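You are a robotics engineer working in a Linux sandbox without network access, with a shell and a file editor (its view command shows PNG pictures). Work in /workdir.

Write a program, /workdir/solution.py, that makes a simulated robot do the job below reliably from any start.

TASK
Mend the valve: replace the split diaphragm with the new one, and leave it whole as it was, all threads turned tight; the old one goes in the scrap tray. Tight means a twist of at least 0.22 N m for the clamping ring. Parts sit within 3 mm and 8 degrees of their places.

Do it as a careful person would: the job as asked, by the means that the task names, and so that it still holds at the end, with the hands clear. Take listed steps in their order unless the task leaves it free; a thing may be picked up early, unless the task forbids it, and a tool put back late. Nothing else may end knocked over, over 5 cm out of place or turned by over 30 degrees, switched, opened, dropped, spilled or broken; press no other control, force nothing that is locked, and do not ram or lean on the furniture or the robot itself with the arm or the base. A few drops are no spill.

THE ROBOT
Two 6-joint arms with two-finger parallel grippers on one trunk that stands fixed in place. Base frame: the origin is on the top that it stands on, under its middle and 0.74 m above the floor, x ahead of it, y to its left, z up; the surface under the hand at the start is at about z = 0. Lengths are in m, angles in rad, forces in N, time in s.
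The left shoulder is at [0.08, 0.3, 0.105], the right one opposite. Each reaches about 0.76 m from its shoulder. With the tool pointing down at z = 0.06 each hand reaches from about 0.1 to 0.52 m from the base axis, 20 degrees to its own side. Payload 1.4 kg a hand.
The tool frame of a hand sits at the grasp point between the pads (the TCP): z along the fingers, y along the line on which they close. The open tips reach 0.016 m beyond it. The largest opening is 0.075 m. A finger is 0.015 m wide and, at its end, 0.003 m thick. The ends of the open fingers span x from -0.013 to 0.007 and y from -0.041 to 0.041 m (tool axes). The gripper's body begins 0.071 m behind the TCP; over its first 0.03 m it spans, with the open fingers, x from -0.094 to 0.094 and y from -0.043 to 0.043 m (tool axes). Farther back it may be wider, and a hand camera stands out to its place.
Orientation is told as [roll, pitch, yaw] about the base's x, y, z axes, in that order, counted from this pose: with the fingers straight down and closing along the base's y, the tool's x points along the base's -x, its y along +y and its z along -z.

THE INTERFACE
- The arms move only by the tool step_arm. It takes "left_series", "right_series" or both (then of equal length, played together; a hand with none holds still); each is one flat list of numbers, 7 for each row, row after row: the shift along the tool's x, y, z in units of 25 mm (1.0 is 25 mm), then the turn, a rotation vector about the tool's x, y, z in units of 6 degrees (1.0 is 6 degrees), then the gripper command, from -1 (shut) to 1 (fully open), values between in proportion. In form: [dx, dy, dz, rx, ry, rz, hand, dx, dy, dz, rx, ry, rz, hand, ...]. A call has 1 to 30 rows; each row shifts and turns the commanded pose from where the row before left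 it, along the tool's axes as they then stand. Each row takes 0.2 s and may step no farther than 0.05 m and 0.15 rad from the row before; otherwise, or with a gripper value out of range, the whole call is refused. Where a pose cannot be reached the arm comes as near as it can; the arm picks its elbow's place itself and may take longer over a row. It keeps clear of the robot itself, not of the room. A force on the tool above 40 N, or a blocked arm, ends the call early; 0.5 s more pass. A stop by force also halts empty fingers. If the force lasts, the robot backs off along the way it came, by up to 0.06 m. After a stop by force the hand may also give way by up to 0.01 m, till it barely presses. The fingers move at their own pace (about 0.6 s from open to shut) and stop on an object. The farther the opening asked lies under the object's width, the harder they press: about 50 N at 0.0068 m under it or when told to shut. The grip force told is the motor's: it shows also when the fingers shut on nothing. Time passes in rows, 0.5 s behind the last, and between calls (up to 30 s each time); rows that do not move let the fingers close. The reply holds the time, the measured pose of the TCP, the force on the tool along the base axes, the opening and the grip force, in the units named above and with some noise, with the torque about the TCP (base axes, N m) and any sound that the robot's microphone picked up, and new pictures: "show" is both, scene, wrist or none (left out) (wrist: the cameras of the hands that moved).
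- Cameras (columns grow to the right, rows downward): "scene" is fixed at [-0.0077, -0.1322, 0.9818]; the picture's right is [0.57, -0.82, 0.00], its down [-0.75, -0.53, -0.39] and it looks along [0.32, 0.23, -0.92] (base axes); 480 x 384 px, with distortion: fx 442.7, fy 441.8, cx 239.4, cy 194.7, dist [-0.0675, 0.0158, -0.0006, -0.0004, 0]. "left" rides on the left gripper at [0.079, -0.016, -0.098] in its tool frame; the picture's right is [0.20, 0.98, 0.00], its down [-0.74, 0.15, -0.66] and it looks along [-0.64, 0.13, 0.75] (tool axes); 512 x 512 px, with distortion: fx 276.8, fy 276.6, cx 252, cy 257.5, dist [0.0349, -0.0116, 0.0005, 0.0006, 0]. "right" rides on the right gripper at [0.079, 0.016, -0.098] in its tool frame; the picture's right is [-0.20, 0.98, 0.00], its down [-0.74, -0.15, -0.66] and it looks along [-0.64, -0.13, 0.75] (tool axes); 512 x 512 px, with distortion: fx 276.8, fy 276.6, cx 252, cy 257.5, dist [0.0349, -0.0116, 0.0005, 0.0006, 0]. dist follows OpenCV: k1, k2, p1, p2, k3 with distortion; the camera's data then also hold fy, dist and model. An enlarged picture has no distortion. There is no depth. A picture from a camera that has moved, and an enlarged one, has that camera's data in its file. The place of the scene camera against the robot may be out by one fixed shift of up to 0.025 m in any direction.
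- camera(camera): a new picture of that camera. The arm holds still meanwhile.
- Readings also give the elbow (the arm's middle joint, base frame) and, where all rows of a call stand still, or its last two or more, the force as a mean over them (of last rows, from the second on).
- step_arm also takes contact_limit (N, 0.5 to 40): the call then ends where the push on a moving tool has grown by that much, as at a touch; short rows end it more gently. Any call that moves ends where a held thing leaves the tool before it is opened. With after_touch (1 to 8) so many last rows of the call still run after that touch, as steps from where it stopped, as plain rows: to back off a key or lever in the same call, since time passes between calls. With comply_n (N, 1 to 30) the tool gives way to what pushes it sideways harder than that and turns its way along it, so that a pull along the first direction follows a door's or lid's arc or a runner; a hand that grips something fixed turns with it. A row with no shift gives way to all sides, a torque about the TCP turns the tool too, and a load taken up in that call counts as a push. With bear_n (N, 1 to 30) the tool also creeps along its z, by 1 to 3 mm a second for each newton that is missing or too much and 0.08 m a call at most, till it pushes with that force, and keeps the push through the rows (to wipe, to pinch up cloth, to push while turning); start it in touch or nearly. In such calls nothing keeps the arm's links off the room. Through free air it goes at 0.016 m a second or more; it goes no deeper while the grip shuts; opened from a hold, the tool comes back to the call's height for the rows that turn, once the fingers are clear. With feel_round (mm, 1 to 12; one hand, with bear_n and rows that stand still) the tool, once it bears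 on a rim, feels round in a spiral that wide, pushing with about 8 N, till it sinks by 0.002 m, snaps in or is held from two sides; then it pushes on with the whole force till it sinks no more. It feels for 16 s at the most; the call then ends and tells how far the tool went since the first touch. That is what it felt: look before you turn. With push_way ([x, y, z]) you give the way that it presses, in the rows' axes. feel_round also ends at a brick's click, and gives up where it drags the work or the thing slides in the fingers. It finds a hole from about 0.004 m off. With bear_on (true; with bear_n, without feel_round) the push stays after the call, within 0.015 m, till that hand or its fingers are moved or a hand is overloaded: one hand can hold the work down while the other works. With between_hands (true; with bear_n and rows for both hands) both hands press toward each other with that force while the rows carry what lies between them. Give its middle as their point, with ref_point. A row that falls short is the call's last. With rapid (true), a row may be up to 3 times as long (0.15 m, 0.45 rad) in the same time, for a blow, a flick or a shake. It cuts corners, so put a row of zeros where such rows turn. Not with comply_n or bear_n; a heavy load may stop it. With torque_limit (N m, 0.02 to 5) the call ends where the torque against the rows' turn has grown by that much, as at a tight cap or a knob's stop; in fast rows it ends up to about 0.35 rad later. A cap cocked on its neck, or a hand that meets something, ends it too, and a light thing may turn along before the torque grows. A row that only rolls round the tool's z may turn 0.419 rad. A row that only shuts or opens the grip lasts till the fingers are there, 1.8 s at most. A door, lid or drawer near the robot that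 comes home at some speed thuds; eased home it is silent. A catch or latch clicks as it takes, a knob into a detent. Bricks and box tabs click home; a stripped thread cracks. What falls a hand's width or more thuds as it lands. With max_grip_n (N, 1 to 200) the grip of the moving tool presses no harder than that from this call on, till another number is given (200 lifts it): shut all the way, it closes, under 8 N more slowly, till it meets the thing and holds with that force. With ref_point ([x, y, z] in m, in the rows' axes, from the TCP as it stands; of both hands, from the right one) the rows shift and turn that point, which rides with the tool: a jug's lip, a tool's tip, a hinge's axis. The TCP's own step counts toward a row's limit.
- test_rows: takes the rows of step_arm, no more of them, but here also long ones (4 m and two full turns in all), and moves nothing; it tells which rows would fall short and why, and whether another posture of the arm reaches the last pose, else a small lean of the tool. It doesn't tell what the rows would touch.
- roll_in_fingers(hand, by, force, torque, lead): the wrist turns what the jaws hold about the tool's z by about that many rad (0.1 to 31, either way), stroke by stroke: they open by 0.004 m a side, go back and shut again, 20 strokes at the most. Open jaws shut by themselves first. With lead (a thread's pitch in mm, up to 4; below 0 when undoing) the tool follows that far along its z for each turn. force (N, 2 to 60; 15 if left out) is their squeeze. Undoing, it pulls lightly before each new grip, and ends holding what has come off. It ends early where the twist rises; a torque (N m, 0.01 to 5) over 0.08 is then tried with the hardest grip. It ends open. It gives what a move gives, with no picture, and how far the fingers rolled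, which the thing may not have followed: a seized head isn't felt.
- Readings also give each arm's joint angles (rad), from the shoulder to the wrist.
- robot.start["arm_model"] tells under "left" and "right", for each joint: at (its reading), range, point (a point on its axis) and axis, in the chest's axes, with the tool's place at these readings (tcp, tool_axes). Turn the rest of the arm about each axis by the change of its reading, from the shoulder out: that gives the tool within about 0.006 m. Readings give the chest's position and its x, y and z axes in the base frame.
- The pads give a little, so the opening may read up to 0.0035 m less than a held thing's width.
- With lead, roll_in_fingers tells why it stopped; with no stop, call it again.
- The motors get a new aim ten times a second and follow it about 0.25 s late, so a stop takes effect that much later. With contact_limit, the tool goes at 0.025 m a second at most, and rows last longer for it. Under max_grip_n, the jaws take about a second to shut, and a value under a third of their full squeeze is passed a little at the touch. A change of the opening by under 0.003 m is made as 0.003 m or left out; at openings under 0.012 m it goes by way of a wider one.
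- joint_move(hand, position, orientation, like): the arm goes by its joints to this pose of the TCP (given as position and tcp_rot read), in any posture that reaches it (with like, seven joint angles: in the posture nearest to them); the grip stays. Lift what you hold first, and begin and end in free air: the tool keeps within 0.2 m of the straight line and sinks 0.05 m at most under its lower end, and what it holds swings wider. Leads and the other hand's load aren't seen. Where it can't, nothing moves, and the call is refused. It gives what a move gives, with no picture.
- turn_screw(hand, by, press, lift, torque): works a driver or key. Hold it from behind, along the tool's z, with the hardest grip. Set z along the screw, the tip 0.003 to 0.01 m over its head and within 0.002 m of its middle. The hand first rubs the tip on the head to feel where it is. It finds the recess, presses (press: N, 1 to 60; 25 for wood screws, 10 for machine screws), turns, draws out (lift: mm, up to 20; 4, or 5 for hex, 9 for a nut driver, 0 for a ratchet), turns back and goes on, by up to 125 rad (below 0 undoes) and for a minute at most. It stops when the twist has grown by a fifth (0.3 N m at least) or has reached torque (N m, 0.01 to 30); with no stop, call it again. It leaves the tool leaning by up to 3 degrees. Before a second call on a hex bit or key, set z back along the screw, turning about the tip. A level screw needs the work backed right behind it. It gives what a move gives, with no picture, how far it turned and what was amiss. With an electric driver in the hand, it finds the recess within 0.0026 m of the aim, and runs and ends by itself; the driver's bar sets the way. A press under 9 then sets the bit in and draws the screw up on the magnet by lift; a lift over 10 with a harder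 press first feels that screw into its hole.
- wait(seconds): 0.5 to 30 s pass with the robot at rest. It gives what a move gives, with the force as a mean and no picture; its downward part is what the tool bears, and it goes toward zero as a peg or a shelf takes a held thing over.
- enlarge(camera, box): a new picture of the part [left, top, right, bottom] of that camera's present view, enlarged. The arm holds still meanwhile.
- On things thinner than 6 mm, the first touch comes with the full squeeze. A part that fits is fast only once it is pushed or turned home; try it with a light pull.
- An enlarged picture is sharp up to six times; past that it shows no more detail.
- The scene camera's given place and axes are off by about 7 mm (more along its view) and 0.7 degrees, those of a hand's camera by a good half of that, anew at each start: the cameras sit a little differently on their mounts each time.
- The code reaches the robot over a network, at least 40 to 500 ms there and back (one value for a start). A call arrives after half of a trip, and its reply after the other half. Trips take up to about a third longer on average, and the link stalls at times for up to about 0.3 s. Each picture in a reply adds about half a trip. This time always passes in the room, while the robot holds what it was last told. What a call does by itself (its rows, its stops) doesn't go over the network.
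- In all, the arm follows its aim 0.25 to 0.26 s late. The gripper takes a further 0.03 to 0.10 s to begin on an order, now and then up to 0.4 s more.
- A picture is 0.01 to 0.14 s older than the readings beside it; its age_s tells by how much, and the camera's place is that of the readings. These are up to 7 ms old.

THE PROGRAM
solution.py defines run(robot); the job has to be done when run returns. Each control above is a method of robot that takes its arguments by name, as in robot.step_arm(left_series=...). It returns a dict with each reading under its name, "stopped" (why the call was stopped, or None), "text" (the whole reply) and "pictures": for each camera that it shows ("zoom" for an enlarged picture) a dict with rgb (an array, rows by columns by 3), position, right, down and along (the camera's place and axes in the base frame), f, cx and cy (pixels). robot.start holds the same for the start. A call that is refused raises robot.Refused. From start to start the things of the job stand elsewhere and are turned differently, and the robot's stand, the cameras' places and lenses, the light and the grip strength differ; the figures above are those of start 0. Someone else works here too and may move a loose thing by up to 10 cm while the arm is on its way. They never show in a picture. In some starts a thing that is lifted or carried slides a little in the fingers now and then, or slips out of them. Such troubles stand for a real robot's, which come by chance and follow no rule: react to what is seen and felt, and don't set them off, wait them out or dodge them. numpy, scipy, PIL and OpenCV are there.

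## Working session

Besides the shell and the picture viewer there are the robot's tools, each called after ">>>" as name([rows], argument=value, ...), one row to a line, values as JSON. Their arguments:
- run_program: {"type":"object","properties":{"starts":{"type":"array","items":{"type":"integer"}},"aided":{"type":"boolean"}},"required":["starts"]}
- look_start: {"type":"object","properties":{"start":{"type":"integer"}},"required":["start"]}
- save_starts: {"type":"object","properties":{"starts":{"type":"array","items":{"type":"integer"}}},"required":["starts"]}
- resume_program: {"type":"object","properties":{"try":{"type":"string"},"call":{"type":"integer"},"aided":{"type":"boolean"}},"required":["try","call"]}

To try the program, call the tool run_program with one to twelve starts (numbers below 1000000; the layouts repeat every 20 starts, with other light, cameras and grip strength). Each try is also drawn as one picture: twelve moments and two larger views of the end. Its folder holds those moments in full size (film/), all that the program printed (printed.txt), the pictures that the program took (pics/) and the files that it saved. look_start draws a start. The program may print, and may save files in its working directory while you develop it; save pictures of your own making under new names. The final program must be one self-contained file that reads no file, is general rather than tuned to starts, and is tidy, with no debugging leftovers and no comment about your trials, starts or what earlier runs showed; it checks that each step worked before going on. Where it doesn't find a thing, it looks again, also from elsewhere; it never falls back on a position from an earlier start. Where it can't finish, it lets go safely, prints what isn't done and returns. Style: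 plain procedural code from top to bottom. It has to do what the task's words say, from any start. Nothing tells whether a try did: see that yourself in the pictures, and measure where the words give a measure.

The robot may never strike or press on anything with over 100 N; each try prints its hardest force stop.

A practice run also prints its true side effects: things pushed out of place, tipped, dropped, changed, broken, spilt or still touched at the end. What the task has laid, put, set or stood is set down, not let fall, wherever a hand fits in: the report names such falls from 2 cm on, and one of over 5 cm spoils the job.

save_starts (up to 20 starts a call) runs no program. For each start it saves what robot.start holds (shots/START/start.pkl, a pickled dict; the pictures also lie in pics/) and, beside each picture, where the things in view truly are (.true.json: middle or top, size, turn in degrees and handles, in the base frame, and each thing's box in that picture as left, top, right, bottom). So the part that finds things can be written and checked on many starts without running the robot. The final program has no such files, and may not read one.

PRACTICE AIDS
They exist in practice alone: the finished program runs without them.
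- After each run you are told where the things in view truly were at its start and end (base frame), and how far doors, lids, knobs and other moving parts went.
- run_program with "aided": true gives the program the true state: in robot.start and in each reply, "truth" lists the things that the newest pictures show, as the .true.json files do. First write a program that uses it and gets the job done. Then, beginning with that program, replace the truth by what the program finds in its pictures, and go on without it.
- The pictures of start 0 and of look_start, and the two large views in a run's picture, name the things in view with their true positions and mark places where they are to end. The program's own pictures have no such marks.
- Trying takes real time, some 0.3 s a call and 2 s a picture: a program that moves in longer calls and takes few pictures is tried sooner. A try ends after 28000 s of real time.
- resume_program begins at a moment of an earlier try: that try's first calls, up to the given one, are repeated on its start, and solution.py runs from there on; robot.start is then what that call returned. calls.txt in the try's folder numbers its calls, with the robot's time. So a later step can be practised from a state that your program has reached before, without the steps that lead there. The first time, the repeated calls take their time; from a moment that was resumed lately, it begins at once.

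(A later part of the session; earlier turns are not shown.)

```bash
cd /workdir && cat solution.py && cat vis.py && cat t6.py && cat t5.py && cat snaps.py show.py && ls runs runs/017_start0 runs/018_start21
```

```text
import sys; sys.path.insert(0,'/workdir')
from dev import *
for _f in ('core.py','core_vis.py','core_job.py'): exec(compile(open('/workdir/'+_f).read(),_f,'exec'))
def st(arm,tag=''):
    r=arm.reply;h=arm.hand
    print(tag,f"n={arm.robot.n} t={r['clock']} p={np.round(tool_pose(arm)[:3,3]*1000,1)} yaw={yaw_of(tool_pose(arm)):.3f} F={arm.force} T={r[h+'_wrist_torque']} w={r[h+'_width']} ff={r[h+'_finger_force']} pull={np.round((arm.aim-arm.q)*1000)}")
SNAPS=[]
def snap(job,tag,pts=None,least=120):
    arm=job.arm
    pic=close_up(arm,apply(inv(arm.mount),pts or [[0,0,-.01],[0,0,.05]]),least)
    SNAPS.append(dict(tag=tag,pic=pic,cam=tool_pose(arm)@arm.mount,mount=arm.mount,valve=job.valve,width=arm.width,q=arm.q))
    pickle.dump(SNAPS,open('snaps.pkl','wb'))
LOG=[]
_play=play
def play(arm,aims,rest=0,**o):
    r=_play(arm,aims,rest,**o)
    LOG.append(dict(q=arm.q.copy(),aim=arm.aim.copy(),F=arm.force.copy(),T=np.array(arm.reply[arm.hand+'_wrist_torque']),t=arm.reply['clock'],rest=rest))
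    pickle.dump((arm.chain,LOG),open('log.pkl','wb'))
    return r
def truth(arm,name):
    for t in arm.reply.get('truth',[]):
        if t['name']==name: return t
def tr(job,*names):
    r=job.arm.robot.camera(camera='scene')
    for t in r.get('truth',[]):
        if any(n in t['name'] for n in names): print('   T',t['name'],t['centre'],t['size'],t['yaw'],t.get('tilt'))
def az(p): return np.arctan2(p[1]-.3,p[0]-.06)
def over(p,z,yaw=None): return downward([p[0],p[1],z],az(p) if yaw is None else yaw)@shift(-.001)
def set_down(arm,T,tag):
    move(arm,shift(z=.012)@T,speed=.06,rest=2)
    for d in (0.004,.008,.012):
        move(arm,shift(z=-d)@T,speed=.015,rest=3);st(arm,tag+' down')
        if tool_pose(arm)[2,3]-(T[2,3]-d)>.002: break
    play(arm,[arm.q+.3*(arm.aim-arm.q)],rest=1)
def run(robot):
    rb=Proxy(robot);arm=new_arm(rb,'left');other=new_arm(rb,'right')
    move(other,downward([.25,-.46,.13],-.7,-.1),speed=.2)
    calibrate_mount(arm)
    out=[]
    def pol(r,a,z,p=-.12): return downward([.06+r*np.cos(a),.3+r*np.sin(a),z],a,p)
    move(arm,pol(.3,0,.15),speed=.15)
    for r,a in ((.2,.3),(.21,-.7),(.33,-1.05)):
        move(arm,pol(r,a,.15,-.12 if r<.3 else -.2),speed=.2,rest=3);st(arm,'at')
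        rep=rb.camera(camera='left')
        out.append(dict(pic=rep['pictures']['left'],q=arm.q,mount=arm.mount,cam=tool_pose(arm)@arm.mount,width=arm.width,truth=rep.get('truth')))
    pickle.dump((arm.chain,out),open('survey.pkl','wb'))
    for k,T in enumerate((pol(.3,-.9,.145),pol(.3,-.9,.14),pol(.302,-.89,.14))):
        n=rb.n;move(arm,T,speed=.03,rest=2);e0=difference(tool_pose(arm),T);settle(arm,T)
        print('settle',rb.n-n,np.round(e0*1000,1),np.round(difference(tool_pose(arm),T)*1000,1),np.round(arm.slack*1000,1))
import numpy as np, cv2
from scipy.spatial.transform import Rotation
def frame(R=None,p=(0,0,0)):
    T=np.eye(4); T[:3,3]=p
    if R is not None: T[:3,:3]=R
    return T
def turn(v): return Rotation.from_rotvec(v).as_matrix()
def apply(T,P): return np.asarray(P)@T[:3,:3].T+T[:3,3]
inv=np.linalg.inv
def camera_pose(pic):
    U,_,Vt=np.linalg.svd(np.array([pic['right'],pic['down'],pic['along']]).T)
    return frame(U@Vt,pic['position'])
def pixels(pic,X):
    x,y=X[...,0]/X[...,2],X[...,1]/X[...,2]
    if 'dist' in pic:
        k1,k2,p1,p2,k3=pic['dist'];r2=np.minimum(x*x+y*y,2.5);k=1+k1*r2+k2*r2*r2+k3*r2**3
        x,y=x*k+2*p1*x*y+p2*(r2+2*x*x),y*k+p1*(r2+2*y*y)+2*p2*x*y
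    return np.stack([pic['f']*x+pic['cx'],pic.get('fy',pic['f'])*y+pic['cy']],-1)
def balanced(pic):
    if 'img' not in pic:
        im=pic['rgb'].astype(np.float32)
        px=im[::4,::4].reshape(-1,3); l=px.mean(1)
        px=px[(l>np.percentile(l,50))]
        ch=px/px.sum(1,keepdims=True)
        g=np.median(px[np.abs(ch-np.median(ch,0)).sum(1)<0.05],0)
        pic['img']=im/g
    return pic['img']
CH=dict(dark=[-1/3,-1/3,-1/3],light=[1/3,1/3,1/3],brass=[.6,.4,-1],red=[1,-.5,-.5],blue=[-.8,-.2,1],any=[0,0,0])
def sample(img,uv):
    s=uv.shape[:-1]; uv=uv.reshape(s[0],-1,2).astype(np.float32)
    return cv2.remap(img,uv[...,0],uv[...,1],cv2.INTER_LINEAR,borderMode=cv2.BORDER_REPLICATE).reshape(*s,-1)
def hidden(P,eye,solids):
    out=np.zeros(len(P),bool)
    for kind,F,dims in solids:
        A=apply(inv(F),P); d=apply(inv(F),eye)-A
        d=np.where(np.abs(d)<1e-9,1e-9,d)
        if kind=='cyl':
            r,z0,z1=dims; r-=3e-4;z0+=3e-4;z1-=3e-4
            a=(d[:,:2]**2).sum(1);b=(A[:,:2]*d[:,:2]).sum(1);c=(A[:,:2]**2).sum(1)-r*r
            s=np.sqrt(np.maximum(b*b-a*c,0))
            t=np.sort([(z0-A[:,2])/d[:,2],(z1-A[:,2])/d[:,2]],0)
            lo=np.maximum((-b-s)/a,t[0]);hi=np.minimum((-b+s)/a,t[1])
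        else:
            t=np.sort([(np.array(dims[0])+3e-4-A)/d,(np.array(dims[1])-3e-4-A)/d],0)
            lo=t[0].max(1);hi=t[1].min(1)
        out|=np.minimum(hi,1)>np.maximum(lo,0)
    return out
I4=np.eye(4)
def contours(edges,eye,gap=0.002):
    """points, tangents, inward points, channel, index"""
    out=[]
    for k,(kind,F,dims,ch) in enumerate(edges):
        e=apply(inv(F),eye)
        if kind=='side':
            hx,hy,z0,z1=dims
            y=np.linspace(-1,1,int(hy/gap))*(hy-0.004)
            P=np.c_[y*0+hx,y,y*0+(z1 if e[0]<hx else z0)]
            T=P*0+[0,1,0];N=P*0+[-1,0,0]
        elif kind=='line':
            a,b,n=np.array(dims,float)
            P=np.linspace(a,b,max(2,int(np.linalg.norm(b-a)/gap*1.5)));T=P*0+(b-a)/np.linalg.norm(b-a);N=P*0+n
        elif kind=='limb':
            r,z0,z1=dims
            a0=np.arctan2(e[1],e[0]);da=np.arccos(min(1,r/np.hypot(*e[:2])))
            z=np.linspace(z0,z1,max(2,int((z1-z0)/gap*1.5)))
            a=np.r_[z*0+a0+da,z*0+a0-da]
            N=-np.c_[np.cos(a),np.sin(a),a*0];P=-r*N+np.r_[z,z][:,None]*[0,0,1];T=P*0+[0,0,1]
        else:
            r,z=dims
            a=np.linspace(0,2*np.pi,max(10,int(2*np.pi*r/gap*1.5)),endpoint=False)
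            N=-np.c_[np.cos(a),np.sin(a),a*0];P=-r*N+[0,0,z];T=np.c_[-np.sin(a),np.cos(a),a*0]
            facing=((P-e)*N).sum(1)>0
            keep={'rim':a>-1,'far':~facing,'near':facing}[kind]
            P,T,N=P[keep],T[keep],N[keep]
        out.append((apply(F,P),T@F[:3,:3].T,N@F[:3,:3].T,np.tile(CH[ch],(len(P),1)),np.full(len(P),k)))
    return [np.concatenate(x) for x in zip(*out)]
def find_edges(pic,X,Xt,Xn,ch,reach,mask=None):
    u=pixels(pic,X);t=pixels(pic,X+1e-4*Xt)-u;t/=np.linalg.norm(t,axis=1,keepdims=True)+1e-12
    n=np.c_[-t[:,1],t[:,0]];n*=np.sign(((pixels(pic,X+1e-4*Xn)-u)*n).sum(1))[:,None]
    s=np.arange(-reach-3,reach+3.01,0.5)
    uv=u[:,None,None]+s[None,:,None,None]*n[:,None,None]+np.array([-2,-1,0,1,2.])[None,None,:,None]*t[:,None,None]
    prof=sample(balanced(pic),uv).mean(2)
    k=np.arange(-6,7)*.5;w=k*np.exp(-k*k/2/1.0**2);w/=np.abs(w).sum()/2
    g=np.lib.stride_tricks.sliding_window_view(prof,13,axis=1)@w
    resp=np.where(np.abs(ch).sum(1)[:,None]>0,(g*ch[:,None]).sum(2),np.linalg.norm(g,axis=2)/1.7)
    H,W=pic['rgb'].shape[:2]
    ok=(u>4).all(1)&(u<[W-5,H-5]).all(1)&(X[:,2]>0.02)
    return u,n,s[6:-6],resp,ok
def pick(s,resp,sigma,least=0.02):
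    peak=np.zeros_like(resp,bool);peak[:,1:-1]=(resp[:,1:-1]>resp[:,:-2])&(resp[:,1:-1]>=resp[:,2:])&(resp[:,1:-1]>least)
    sc=np.where(peak,np.sqrt(np.maximum(resp,0))*np.exp(-s**2/2/sigma**2),0)
    i=np.clip(sc.argmax(1),1,len(s)-2);j=np.arange(len(i))
    a,b,c=resp[j,i-1],resp[j,i],resp[j,i+1]
    return s[i]+0.25*(a-c)/np.minimum(a-2*b+c,-1e-9)*peak[j,i],np.where(peak[j,i],b,0)
def matches(pic,T,edges,solids,reach,blocked=None):
    eye=inv(T)[:3,3]
    P,Tn,N,ch,idx=contours(edges,eye)
    v=~hidden(P,eye,solids)
    if blocked is not None: v&=~blocked(apply(T,P))
    P,Tn,N,ch,idx=P[v],Tn[v],N[v],ch[v],idx[v]
    u,n,s,resp,ok=find_edges(pic,apply(T,P),Tn@T[:3,:3].T,N@T[:3,:3].T,ch,reach)
    d,st=pick(s,resp,reach*0.6)
    return P[ok],u[ok],n[ok],d[ok],st[ok],idx[ok]
def fit(pics,T,edges,solids,sig,reaches=(12,8,5,3,3),blocked=None,pivot=(0,0,0)):
    T0=T.copy();x=np.zeros(6);pivot=np.array(pivot,float)
    def at(x): return T0@frame(None,pivot+x[:3])@frame(turn(x[3:]))@frame(None,-pivot)
    W0=np.diag(1/np.array(sig,float)**2)
    for reach in reaches:
        T=at(x);Js=[];ds=[];ws=[]
        for pic in pics:
            P,u,n,d,st,idx=matches(pic,T,edges,solids,reach,blocked)
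            Js.append(np.stack([((pixels(pic,apply(at(x+e*1e-5),P))-u)*n).sum(1)/1e-5 for e in np.eye(6)],1));ds.append(d);ws.append(np.minimum(st/0.08,1))
        J,d,w0=np.vstack(Js),np.concatenate(ds),np.concatenate(ws)
        dx=np.zeros(6)
        for c in np.geomspace(reach,max(0.7,reach/6),6):
            w=w0/(1+((d-J@dx)/c)**2)**2
            H=J.T@(J*w[:,None])+W0
            dx=np.linalg.solve(H,J.T@(w*d)-W0@x)
        x=x+dx
    res=d-J@dx;good=(np.abs(res)<1.5)&(w0>0)
    return at(x),good.mean() if len(d) else 0,np.sqrt(np.mean(res[good]**2)),np.sqrt(np.diag(inv(H)))
def draw(pic,T,edges,solids,blocked=None,scale=2,im=None,reach=4):
    if im is None:
        im=(255*np.clip(balanced(pic)*0.62,0,1)**0.8)[...,::-1].astype(np.uint8)
        im=cv2.resize(im,None,fx=scale,fy=scale,interpolation=cv2.INTER_CUBIC)
    P,u,n,d,st,idx=matches(pic,T,edges,solids,reach,blocked)
    for a,b,c,e in zip(u,n,d,st):
        f=lambda p:tuple(np.int32(((p+.5)*scale-.5)*16))
        cv2.circle(im,f(a),16,(0,255,0) if e>0 and abs(c)<1.5 else (0,0,255),-1,cv2.LINE_AA,4)
    return im
RZ=lambda a:frame(turn([0,0,a]))
def valve_model(p):
    PX=[frame(turn([0,s*np.pi/2,0]),[0,0,p['pz']]) for s in(1,-1)]
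    edges=[('side',RZ(k*np.pi/2),((p['hx'],p['hy']) if k%2==0 else (p['hy'],p['hx']))+(p['z0'],p['z1']),'dark') for k in range(4)]
    edges+=[('limb',F,(p['pr'],0.052,0.063),'brass') for F in PX]
    edges+=[('rim',frame(None,[sx*p['sx'],sy*p['sy'],0]),(p['sr'],p['sz']),'dark') for sx in(1,-1) for sy in (1,-1)]
    solids=[('cyl',F,(p['pr'],0,0.068)) for F in PX]+[('box',RZ(a),([.035,-.022,0],[.045,.022,p['sz']-.002])) for a in(0,np.pi)]
    edges+=[('far',I4,(p['cr'],0.111),'red'),('limb',I4,(p['cr'],0.099,0.11),'red'),('near',I4,(p['cr'],p['cz']),'red'),('near',I4,(p['rr'],p['rz']),'brass'),('limb',I4,(p['rr'],.041,.057),'brass'),('rim',I4,(p['wr'],p['wz']),'light')]
    solids+=[('cyl',I4,(p['cr'],.097,.111)),('cyl',I4,(.019,.059,.0955)),('cyl',I4,(p['rr'],.039,.059)),('box',I4,([-.01,0,.06],[.01,.027,.09]))]
    return edges,solids
P0=dict(hx=.085,hy=.055,z0=0.0,z1=.008,pz=.022,pr=.0105,sx=.04,sy=.0165,sz=.038,sr=.0014,cr=.0127,cz=.097,rr=.0247,rz=.039,wr=.017,wz=.096)
import pickle,sys
from types import SimpleNamespace
import bundle as B
from bundle import bundle
import vis
from vis import draw
exec(open('core.py').read());exec(open('core_vis.py').read());exec(open('core_job.py').read())
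from mont import mont
def S(run,k):
    import glob
    return pickle.load(open(glob.glob(f'runs/{run}*')[0]+'/snaps.pkl','rb'))[k]
def view(run,k,model,where):
    s=S(run,k);tool=s['cam']@inv(s['mount'])
    if where[0]=='valve': P=s['valve']@shift(z=where[1])
    elif where[0]=='hand': P=frame(None,apply(tool,[.001,0,where[1]]))
    else: P=frame(None,where[1])
    return dict(pic=s['pic'],T=inv(s['cam'])@P,model=model,blocked=finger_cover(SimpleNamespace(width=s['width'],mount=s['mount']),.001),sig=[.003]*3+[.004,.004,1e-4])
def show(views,p):
    mont([draw(v['pic'],v['T'],*v['model'](p),v['blocked'],scale=1) for v in views],'v/a.png',4,.8)
which=sys.argv[1]
if which=='tube':
    def m(p): return ([('rim',I4,(p['fr'],p['fz']),'any'),('near',I4,(.0195,p['f0']),'any'),('limb',I4,(p['r'],.005,.016),'any'),('near',I4,(p['r'],p['sz']),'any'),('near',I4,(p['tr'],.058),'any'),('far',I4,(p['sr'],p['uz']),'any'),('near',I4,(p['sr'],p['vz']),'any'),('limb',I4,(p['sr'],.049,.055),'any'),('near',I4,(p['r'],p['bz']),'any')],
        [('cyl',I4,(p['r'],0,.046)),('cyl',I4,(p['sr'],0,.057))])
    p=dict(fr=.0193,fz=.003,f0=0,r=.0078,sz=.0465,tr=.0037,uz=.0565,sr=.005,vz=.0565,bz=.003)
    V=[view('016',k,m,('valve',.048)) for k in (3,4,5,6,7)]+[view('016',k,m,('hand',.044)) for k in (9,10,11,12,13,14)]+[view('016',15,m,('at',[.258,.2935,.003]))]
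    for v in V:
        e,so=m(p)
        v['T']=max((fit([v['pic']],v['T']@shift(*d),e,so,[.003]*3+[.004]*3,(12,8,5,3),v['blocked']) for d in np.array([[0,0,0],[2,0,0],[-2,0,0],[0,2,0],[0,-2,0],[0,0,2],[0,0,-2]])*.001),key=lambda a:a[1])[0]
    p=bundle(V,p,[k for k in p if k not in('fz',)],reaches=(6,4,3,3),psig=.001)
if which=='dia':
    def m(p,ch='any'): return ([('far',I4,(p['r'],p['z1']),ch),('near',I4,(p['r'],p['z0']),ch),('far',I4,(p['cr'],p['cz']),'any'),('near',I4,(p['cr'],p['c0']),'any'),('limb',I4,(p['pr'],.008,.025),'any'),('far',I4,(p['tr'],p['tz']),'any'),('near',I4,(p['pr'],p['vz']),'any'),('near',I4,(p['ur'],.028),'any')],
        [('cyl',I4,(p['pr'],0,.027))])
    p=dict(r=.0165,z1=.003,z0=0,cr=.009,cz=.005,c0=.004,pr=.005,tr=.0048,tz=.027,vz=.0265,ur=.004)
    V=[view('017',k,m,('hand',.026)) for k in (3,4)]+[view('017',k,lambda p:m(p,'blue'),('at',[.2875,.2105,.005])) for k in (12,13)]+[view('017',8,m,('at',[.316,-.118,.004]))][:0]
    p=bundle(V,p,[],reaches=(30,20,12,8,6),psig=.001)
    p=bundle(V,p,[k for k in p if k not in('r',)],reaches=(8,6,4,3,3),psig=.001)
if which=='ring':
    def m(p,tube=False): return ([('far',I4,(p['r'],p['z1']),'brass'),('near',I4,(p['r'],p['z0']),'brass'),('limb',I4,(p['r'],.003,.017),'brass'),('near',I4,(p['hr'],p['hz']),'any'),('far',I4,(p['cr'],.02),'any'),('near',I4,(p['tr'],.02),'any')],
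        [('cyl',I4,(p['r']-.001,0,.019))]+[('cyl',I4,(.008,0,.066))]*tube)
    p=dict(r=.0246,z1=.0195,z0=0,hr=.009,hz=.0195,cr=.0095,tr=.0235)
    V=[view('016',0,m,('hand',.0155)),view('016',1,m,('hand',.0155)),view('016',2,m,('at',[.357,.291,.005]))]+[view('015',k,m,('hand',.0155)) for k in (4,5,6)]
    p=bundle(V,p,[],reaches=(30,20,12,8,6),psig=.001)
    p=bundle(V,p,[k for k in p if k not in('r',)],reaches=(8,6,4,3,3),psig=.001)
print([np.round(v['T'][:3,3]*1000,1) for v in V][:0])
show(V,p)
import json,glob,pickle,numpy as np
np.set_printoptions(precision=3,suppress=True,linewidth=200)
exec(open('core.py').read())
for s in range(20):
    T={}
    for f in glob.glob(f'shots/{s}/pics/*.true.json'):
        j=json.load(open(f)); j=j if isinstance(j,list) else j.get('things',j)
        for t in j:
            if 'centre' in t: T[t['name']]=t
    def d(n):
        if n not in T: return '       -      '
        c=np.array(T[n]['centre'][:2])-[.06,.3]; return f"{np.hypot(*c):.3f}@{np.arctan2(c[1],c[0]):+.2f} {T[n]['yaw']:5.0f}"
    v=T['returned valve body'];c=np.array(v['centre'][:2])-[.06,.3]
    print(s,'valve',d('returned valve body'),'roll %.2f'%wrap(np.radians(v['yaw']+90)-np.arctan2(c[1],c[0])),'| tray',d('valve repair tray'),'| new',d('new diaphragm'),'| scrap',d('scrap tray'),'| leaf',T['solenoid valve leaflet']['centre'][:2],T['solenoid valve leaflet']['yaw'])
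st=pickle.load(open('shots/0/start.pkl','rb'));ch=read_chain(st,'left');print(ch.range.T,ch.at)
def reach(z,pitch,roll):
    q=ch.at.copy();ok=[]
    for r in np.r_[np.arange(.3,.05,-.005)]:
        q2=inverse(ch,downward([.06+r,.3,z],roll,pitch),q) if r<.3 else None
        if r>=.3:
            for a in np.linspace(0,1,8): 
                q2=inverse(ch,downward([.06+r,.3,.12+(z-.12)*a],roll*a,pitch*a),q);q=q if q2 is None else q2
            q0=q.copy()
        if q2 is None or (q2<ch.range[:,0]+.05).any() or (q2>ch.range[:,1]-.05).any(): 
            if ok: break
        else: ok.append(r)
        q=q if q2 is None else q2
    q=q0
    for r in np.arange(.3,.8,.005):
        q2=inverse(ch,downward([.06+r,.3,z],roll,pitch),q)
        if q2 is None or (q2<ch.range[:,0]+.05).any() or (q2>ch.range[:,1]-.05).any(): 
            if ok: break
        else: ok.append(r)
        q=q if q2 is None else q2
    return f"{min(ok):.3f}-{max(ok):.3f}" if ok else '     -     '
for pitch,roll in [(0,0),(0,.6),(0,1.2),(0,1.8),(-.1,0),(-.2,0),(-.3,0),(-.5,0),(-.7,0),(-.9,0)]:
    print(pitch,roll,[ (z,reach(z,pitch,roll)) for z in(.02,.06,.1,.14,.17,.2)])
import sys,glob,cv2,pickle,numpy as np
from mont import mont
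d=sorted(glob.glob(f'runs/{sys.argv[1]}*'))[-1]
S=list(enumerate(pickle.load(open(d+'/snaps.pkl','rb'))))
if len(sys.argv)>4: S=eval('S['+sys.argv[4]+']')
ims=[]
for k,s in S:
    i=(255*(s['pic']['rgb'][...,::-1]/255.)**0.65).astype('uint8').copy()
    cv2.putText(i,f"{k} {s['tag']}",(4,18),0,0.7,(0,255,255),2);ims.append(i)
mont(ims,'v/a.png',int(sys.argv[2]),float(sys.argv[3]));print(d,len(S))
import sys,glob,cv2,numpy as np
from mont import mont
# show.py run pattern cols scale [slice]
d=sorted(glob.glob(f'runs/{sys.argv[1]}*'))[-1]
f=sorted(glob.glob(f'{d}/{sys.argv[2]}'))
if len(sys.argv)>5: f=eval('f['+sys.argv[5]+']')
ims=[]
for x in f:
    i=cv2.imread(x)
    if '/pics/' in x: i=(255*(i/255.)**0.65).astype('uint8')
    cv2.putText(i,x.split('/')[-1][:-4],(4,16),0,0.5,(0,255,255),1);ims.append(i)
mont(ims,'v/a.png',int(sys.argv[3]),float(sys.argv[4]));print(d,len(f))
runs:
002_start0
003_start0
004_start0
005_start0
006_start0
007_start0
008_start0
009_start0
010_start0
011_start0
012_start0
013_start0
014_start0
015_start0
016_start0
017_start0
018_start21
018_start22
018_start24
018_start25
018_start28
018_start29
018_start30
018_start33
018_start34
018_start36
018_start38
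018_start39

runs/017_start0:
calls.txt
film
film.png
log.pkl
new.pkl
pics
printed.txt
snaps.pkl
solution.py

runs/018_start21:
calls.txt
film
film.png
log.pkl
pics
printed.txt
solution.py
survey.pkl
```

View /workdir/start0/pics/000_scene.png

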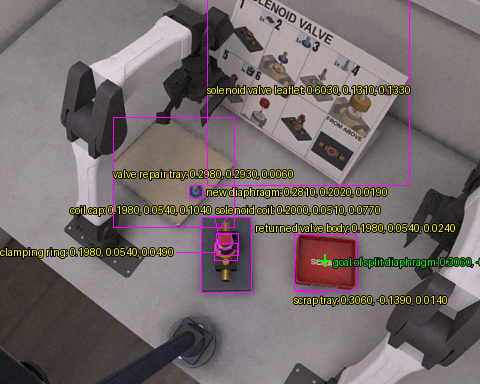

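```bash
cd /workdir && cat mont.py bundle.py && python snaps.py 012 4 0.7 && cp v/a.png v/b.png && python snaps.py 013 4 0.7 && cp v/a.png v/c.png && python snaps.py 011 4 0.7; cat runs/017_start0/solution.py | tail -40; cat runs/014_start0/solution.py | tail -40
```

```text
import sys, cv2, numpy as np
def mont(files,out,cols=3,scale=1.0):
    ims=[cv2.imread(f) if isinstance(f,str) else f for f in files]
    ims=[cv2.resize(i,None,fx=scale,fy=scale,interpolation=cv2.INTER_CUBIC if scale>1 else cv2.INTER_AREA) for i in ims]
    h=max(i.shape[0] for i in ims); w=max(i.shape[1] for i in ims)
    rows=(len(ims)+cols-1)//cols
    M=np.zeros((rows*h,cols*w,3),np.uint8)
    for k,i in enumerate(ims):
        M[k//cols*h:k//cols*h+i.shape[0],k%cols*w:k%cols*w+i.shape[1]]=i
    cv2.imwrite(out,M)
if __name__=='__main__':
    mont(sys.argv[4:],sys.argv[1],int(sys.argv[2]),float(sys.argv[3]))
from vis import *
from scipy.spatial import cKDTree
def dist(pic,T,edges,obs,idx):
    P,Tn,N,ch,k=contours(edges,inv(T)[:3,3],gap=0.0007)
    X=apply(T,P);u=pixels(pic,X);t=pixels(pic,X+1e-4*Tn@T[:3,:3].T)-u;t/=np.linalg.norm(t,axis=1,keepdims=True)+1e-12
    n=np.c_[-t[:,1],t[:,0]];n*=np.sign(((pixels(pic,X+1e-4*N@T[:3,:3].T)-u)*n).sum(1))[:,None]
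    _,j=cKDTree(np.c_[u,k*1000.]).query(np.c_[obs,idx*1000.])
    return ((obs-u[j])*n[j]).sum(1)
def bundle(views,p,free,reaches=(8,6,4,3,3),psig=0.003,verbose=True):
    """views: dicts pic,T,model(p)->(edges,solids),blocked, sig"""
    p=dict(p);p0=dict(p)
    for reach in reaches:
        Js=[];ds=[];ws=[];n=len(free)+6*len(views);stat={}
        for vi,v in enumerate(views):
            e,s=v['model'](p)
            P,u,nn,d,st,idx=matches(v['pic'],v['T'],e,s,reach,v.get('blocked'))
            ok=st>0;obs=(u+d[:,None]*nn)[ok];idx=idx[ok]
            r0=dist(v['pic'],v['T'],e,obs,idx);J=np.zeros((len(r0),n))
            for a,k in enumerate(free):
                q=dict(p);q[k]+=1e-5;e2=v['model'](q)[0]
                J[:,a]=np.clip((r0-dist(v['pic'],v['T'],e2,obs,idx))/1e-5,-2e4,2e4)
            for a in range(6):
                x=np.eye(6)[a]*1e-5
                J[:,len(free)+6*vi+a]=np.clip((r0-dist(v['pic'],v['T']@frame(turn(x[3:]),x[:3]),e,obs,idx))/1e-5,-2e4,2e4)
            Js.append(J);ds.append(r0);ws.append(np.minimum(st[ok]/.08,1))
        J,d,w0=np.vstack(Js),np.concatenate(ds),np.concatenate(ws)
        W0=np.diag(np.r_[[1/psig**2]*len(free),np.concatenate([1/np.array(v.get('sig',[.01]*3+[.1]*3))**2 for v in views])]);dx=np.zeros(n)
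        for c in np.geomspace(reach,max(.8,reach/4),6):
            w=w0/(1+((d-J@dx)/c)**2)**2;H=J.T@(J*w[:,None])+W0
            dx=np.linalg.solve(H,J.T@(w*d))
        for a,k in enumerate(free): p[k]+=dx[a]
        for vi,v in enumerate(views):
            x=dx[len(free)+6*vi:][:6];v['T']=v['T']@frame(turn(x[3:]),x[:3])
        res=d-J@dx
    sd=np.sqrt(np.diag(inv(H)))
    if verbose: print('inl',(np.abs(res)<1.5).mean(),'med',np.median(np.abs(res)),{k:(round(float(p[k])*1000,2),round(float(sd[a])*1000,2)) for a,k in enumerate(free)})
    return p
runs/012_start0 11
runs/013_start0 11
runs/011_start0 9
    pickle.dump((arm.chain,LOG),open('log.pkl','wb'))
    return r
def truth(arm,name):
    for t in arm.reply.get('truth',[]):
        if t['name']==name: return t
def tr(job,*names):
    r=job.arm.robot.camera(camera='scene')
    for t in r.get('truth',[]):
        if any(n in t['name'] for n in names): print('   T',t['name'],t['centre'],t['size'],t['yaw'],t.get('tilt'))
def az(p): return np.arctan2(p[1]-.3,p[0]-.06)
def over(p,z,yaw=None): return downward([p[0],p[1],z],az(p) if yaw is None else yaw)@shift(-.001)
def set_down(arm,T,tag):
    move(arm,shift(z=.012)@T,speed=.06,rest=2)
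    for d in (0.004,.008,.012):
        move(arm,shift(z=-d)@T,speed=.015,rest=3);st(arm,tag+' down')
        if tool_pose(arm)[2,3]-(T[2,3]-d)>.002: break
    play(arm,[arm.q+.3*(arm.aim-arm.q)],rest=1)
def run(robot):
    job=load(robot,'/workdir/runs/016_start0/dia.pkl');arm=job.arm
    V=job.valve[:3,3].copy();tr(job,'tube','dia','ring')
    arm.opening=.03
    settle(arm,over(V,.10));look_at_valve(job,solids=[])
    move(arm,over(V,.068),speed=.015);settle(arm,over(V,.068));look_at_valve(job,solids=[]);snap(job,'old',[[0,0,-.02],[0,0,.06]])
    set_fingers(arm,0,max_grip_n=30);play(arm,[],rest=5);st(arm,'grip');snap(job,'old grip',[[0,0,-.02],[0,0,.06]])
    for z in (.08,.1,.12):
        move(arm,over(V,z),speed=.02,rest=3);st(arm,'lift');snap(job,'old lifted',[[0,0,-.02],[0,0,.1]])
    p=[.318,-.115]
    def lean(p,z,pitch): return downward([p[0],p[1],z],az(p),pitch)@shift(-.001)
    arm.bias=job.bias
    move(arm,lean(p,.1,-.3),speed=.15,rest=2);st(arm,'scrap');snap(job,'scrap',[[.1,.1,.1],[-.1,-.1,.1]])
    set_down(arm,lean(p,.068-.042+.008,-.3),'old')
    snap(job,'old down',[[0,0,-.02],[0,0,.06]]);set_fingers(arm,.03);snap(job,'old open',[[0,0,-.02],[0,0,.06]])
    move(arm,lean(p,.1,-.3),speed=.06,rest=2);snap(job,'scrap',[[.1,.1,.1],[-.1,-.1,.1]])
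    move(arm,over(V,.12),speed=.15,rest=3);tr(job,'dia')
    for y in (-1,1,0):
        move(arm,over(V,.09,az(V)+y),speed=.05,rest=3);look_at_valve(job,solids=[]);snap(job,'seat',[[0,0,0.01],[0,0,.09]])
    p=[.291,.209];arm.bias=job.bias
    move(arm,over(p,.12),speed=.1,rest=2);snap(job,'new',[[0,0,.05],[0,0,.14]])
    move(arm,over(p,.06),speed=.05,rest=2);snap(job,'new',[[0,0,.01],[0,0,.08]])
    save(job,'new')
    arm=job.arm
    pic=close_up(arm,apply(inv(arm.mount),pts or [[0,0,-.01],[0,0,.05]]),least)
    SNAPS.append(dict(tag=tag,pic=pic,cam=tool_pose(arm)@arm.mount,mount=arm.mount,valve=job.valve,width=arm.width,q=arm.q))
    pickle.dump(SNAPS,open('snaps.pkl','wb'))
LOG=[]
_play=play
def play(arm,aims,rest=0,**o):
    r=_play(arm,aims,rest,**o)
    LOG.append(dict(q=arm.q.copy(),aim=arm.aim.copy(),F=arm.force.copy(),T=np.array(arm.reply[arm.hand+'_wrist_torque']),t=arm.reply['clock'],rest=rest))
    pickle.dump((arm.chain,LOG),open('log.pkl','wb'))
    return r
def truth(arm,name):
    for t in arm.reply.get('truth',[]):
        if t['name']==name: return t
def tr(job,*names):
    r=job.arm.robot.camera(camera='scene')
    for t in r.get('truth',[]):
        if any(n in t['name'] for n in names): print('   T',t['name'],t['centre'],t['size'],t['yaw'],t.get('tilt'))
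def az(p): return np.arctan2(p[1]-.3,p[0]-.06)
def over(p,z,yaw=None): return downward([p[0],p[1],z],az(p) if yaw is None else yaw)@shift(-.001)
def set_down(arm,T,tag):
    move(arm,shift(z=.012)@T,speed=.06,rest=2)
    for d in (0.004,.008,.012):
        move(arm,shift(z=-d)@T,speed=.015,rest=3);st(arm,tag+' down')
        if tool_pose(arm)[2,3]-(T[2,3]-d)>.002: break
    play(arm,[arm.q+.3*(arm.aim-arm.q)],rest=1)
def run(robot):
    job=load(robot,'/workdir/runs/013_start0/ring.pkl');arm=job.arm
    V=job.valve[:3,3].copy();tr(job,'coil','ring')
    a0=az(V);z=.059
    move(arm,over(V,.09,a0-1.2),speed=.03);settle(arm,over(V,.09,a0-1.2));look_at_valve(job)
    move(arm,over(V,z,a0-1.2),speed=.015);settle(arm,over(V,z,a0-1.2));st(arm,'at ring');snap(job,'ring',[[0,0,-.05],[0,0,.05]])
    for k in range(3):
        set_fingers(arm,0,max_grip_n=200);play(arm,[],rest=2);st(arm,'grip')
        for y in ([-1.1,-1.0,-.9,-.7,-.4,0,.6,1.2] if k==0 else [0,1.2]):
            move(arm,over(V,z,a0+y),rest=2);st(arm,'turn')
        snap(job,'ring turned',[[0,0,-.05],[0,0,.05]])
        set_fingers(arm,.062);tr(job,'ring')
        move(arm,over(V,z,a0-1.2),rest=2);st(arm,'back');settle(arm,over(V,z,a0-1.2))
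    save(job,'ring')
```

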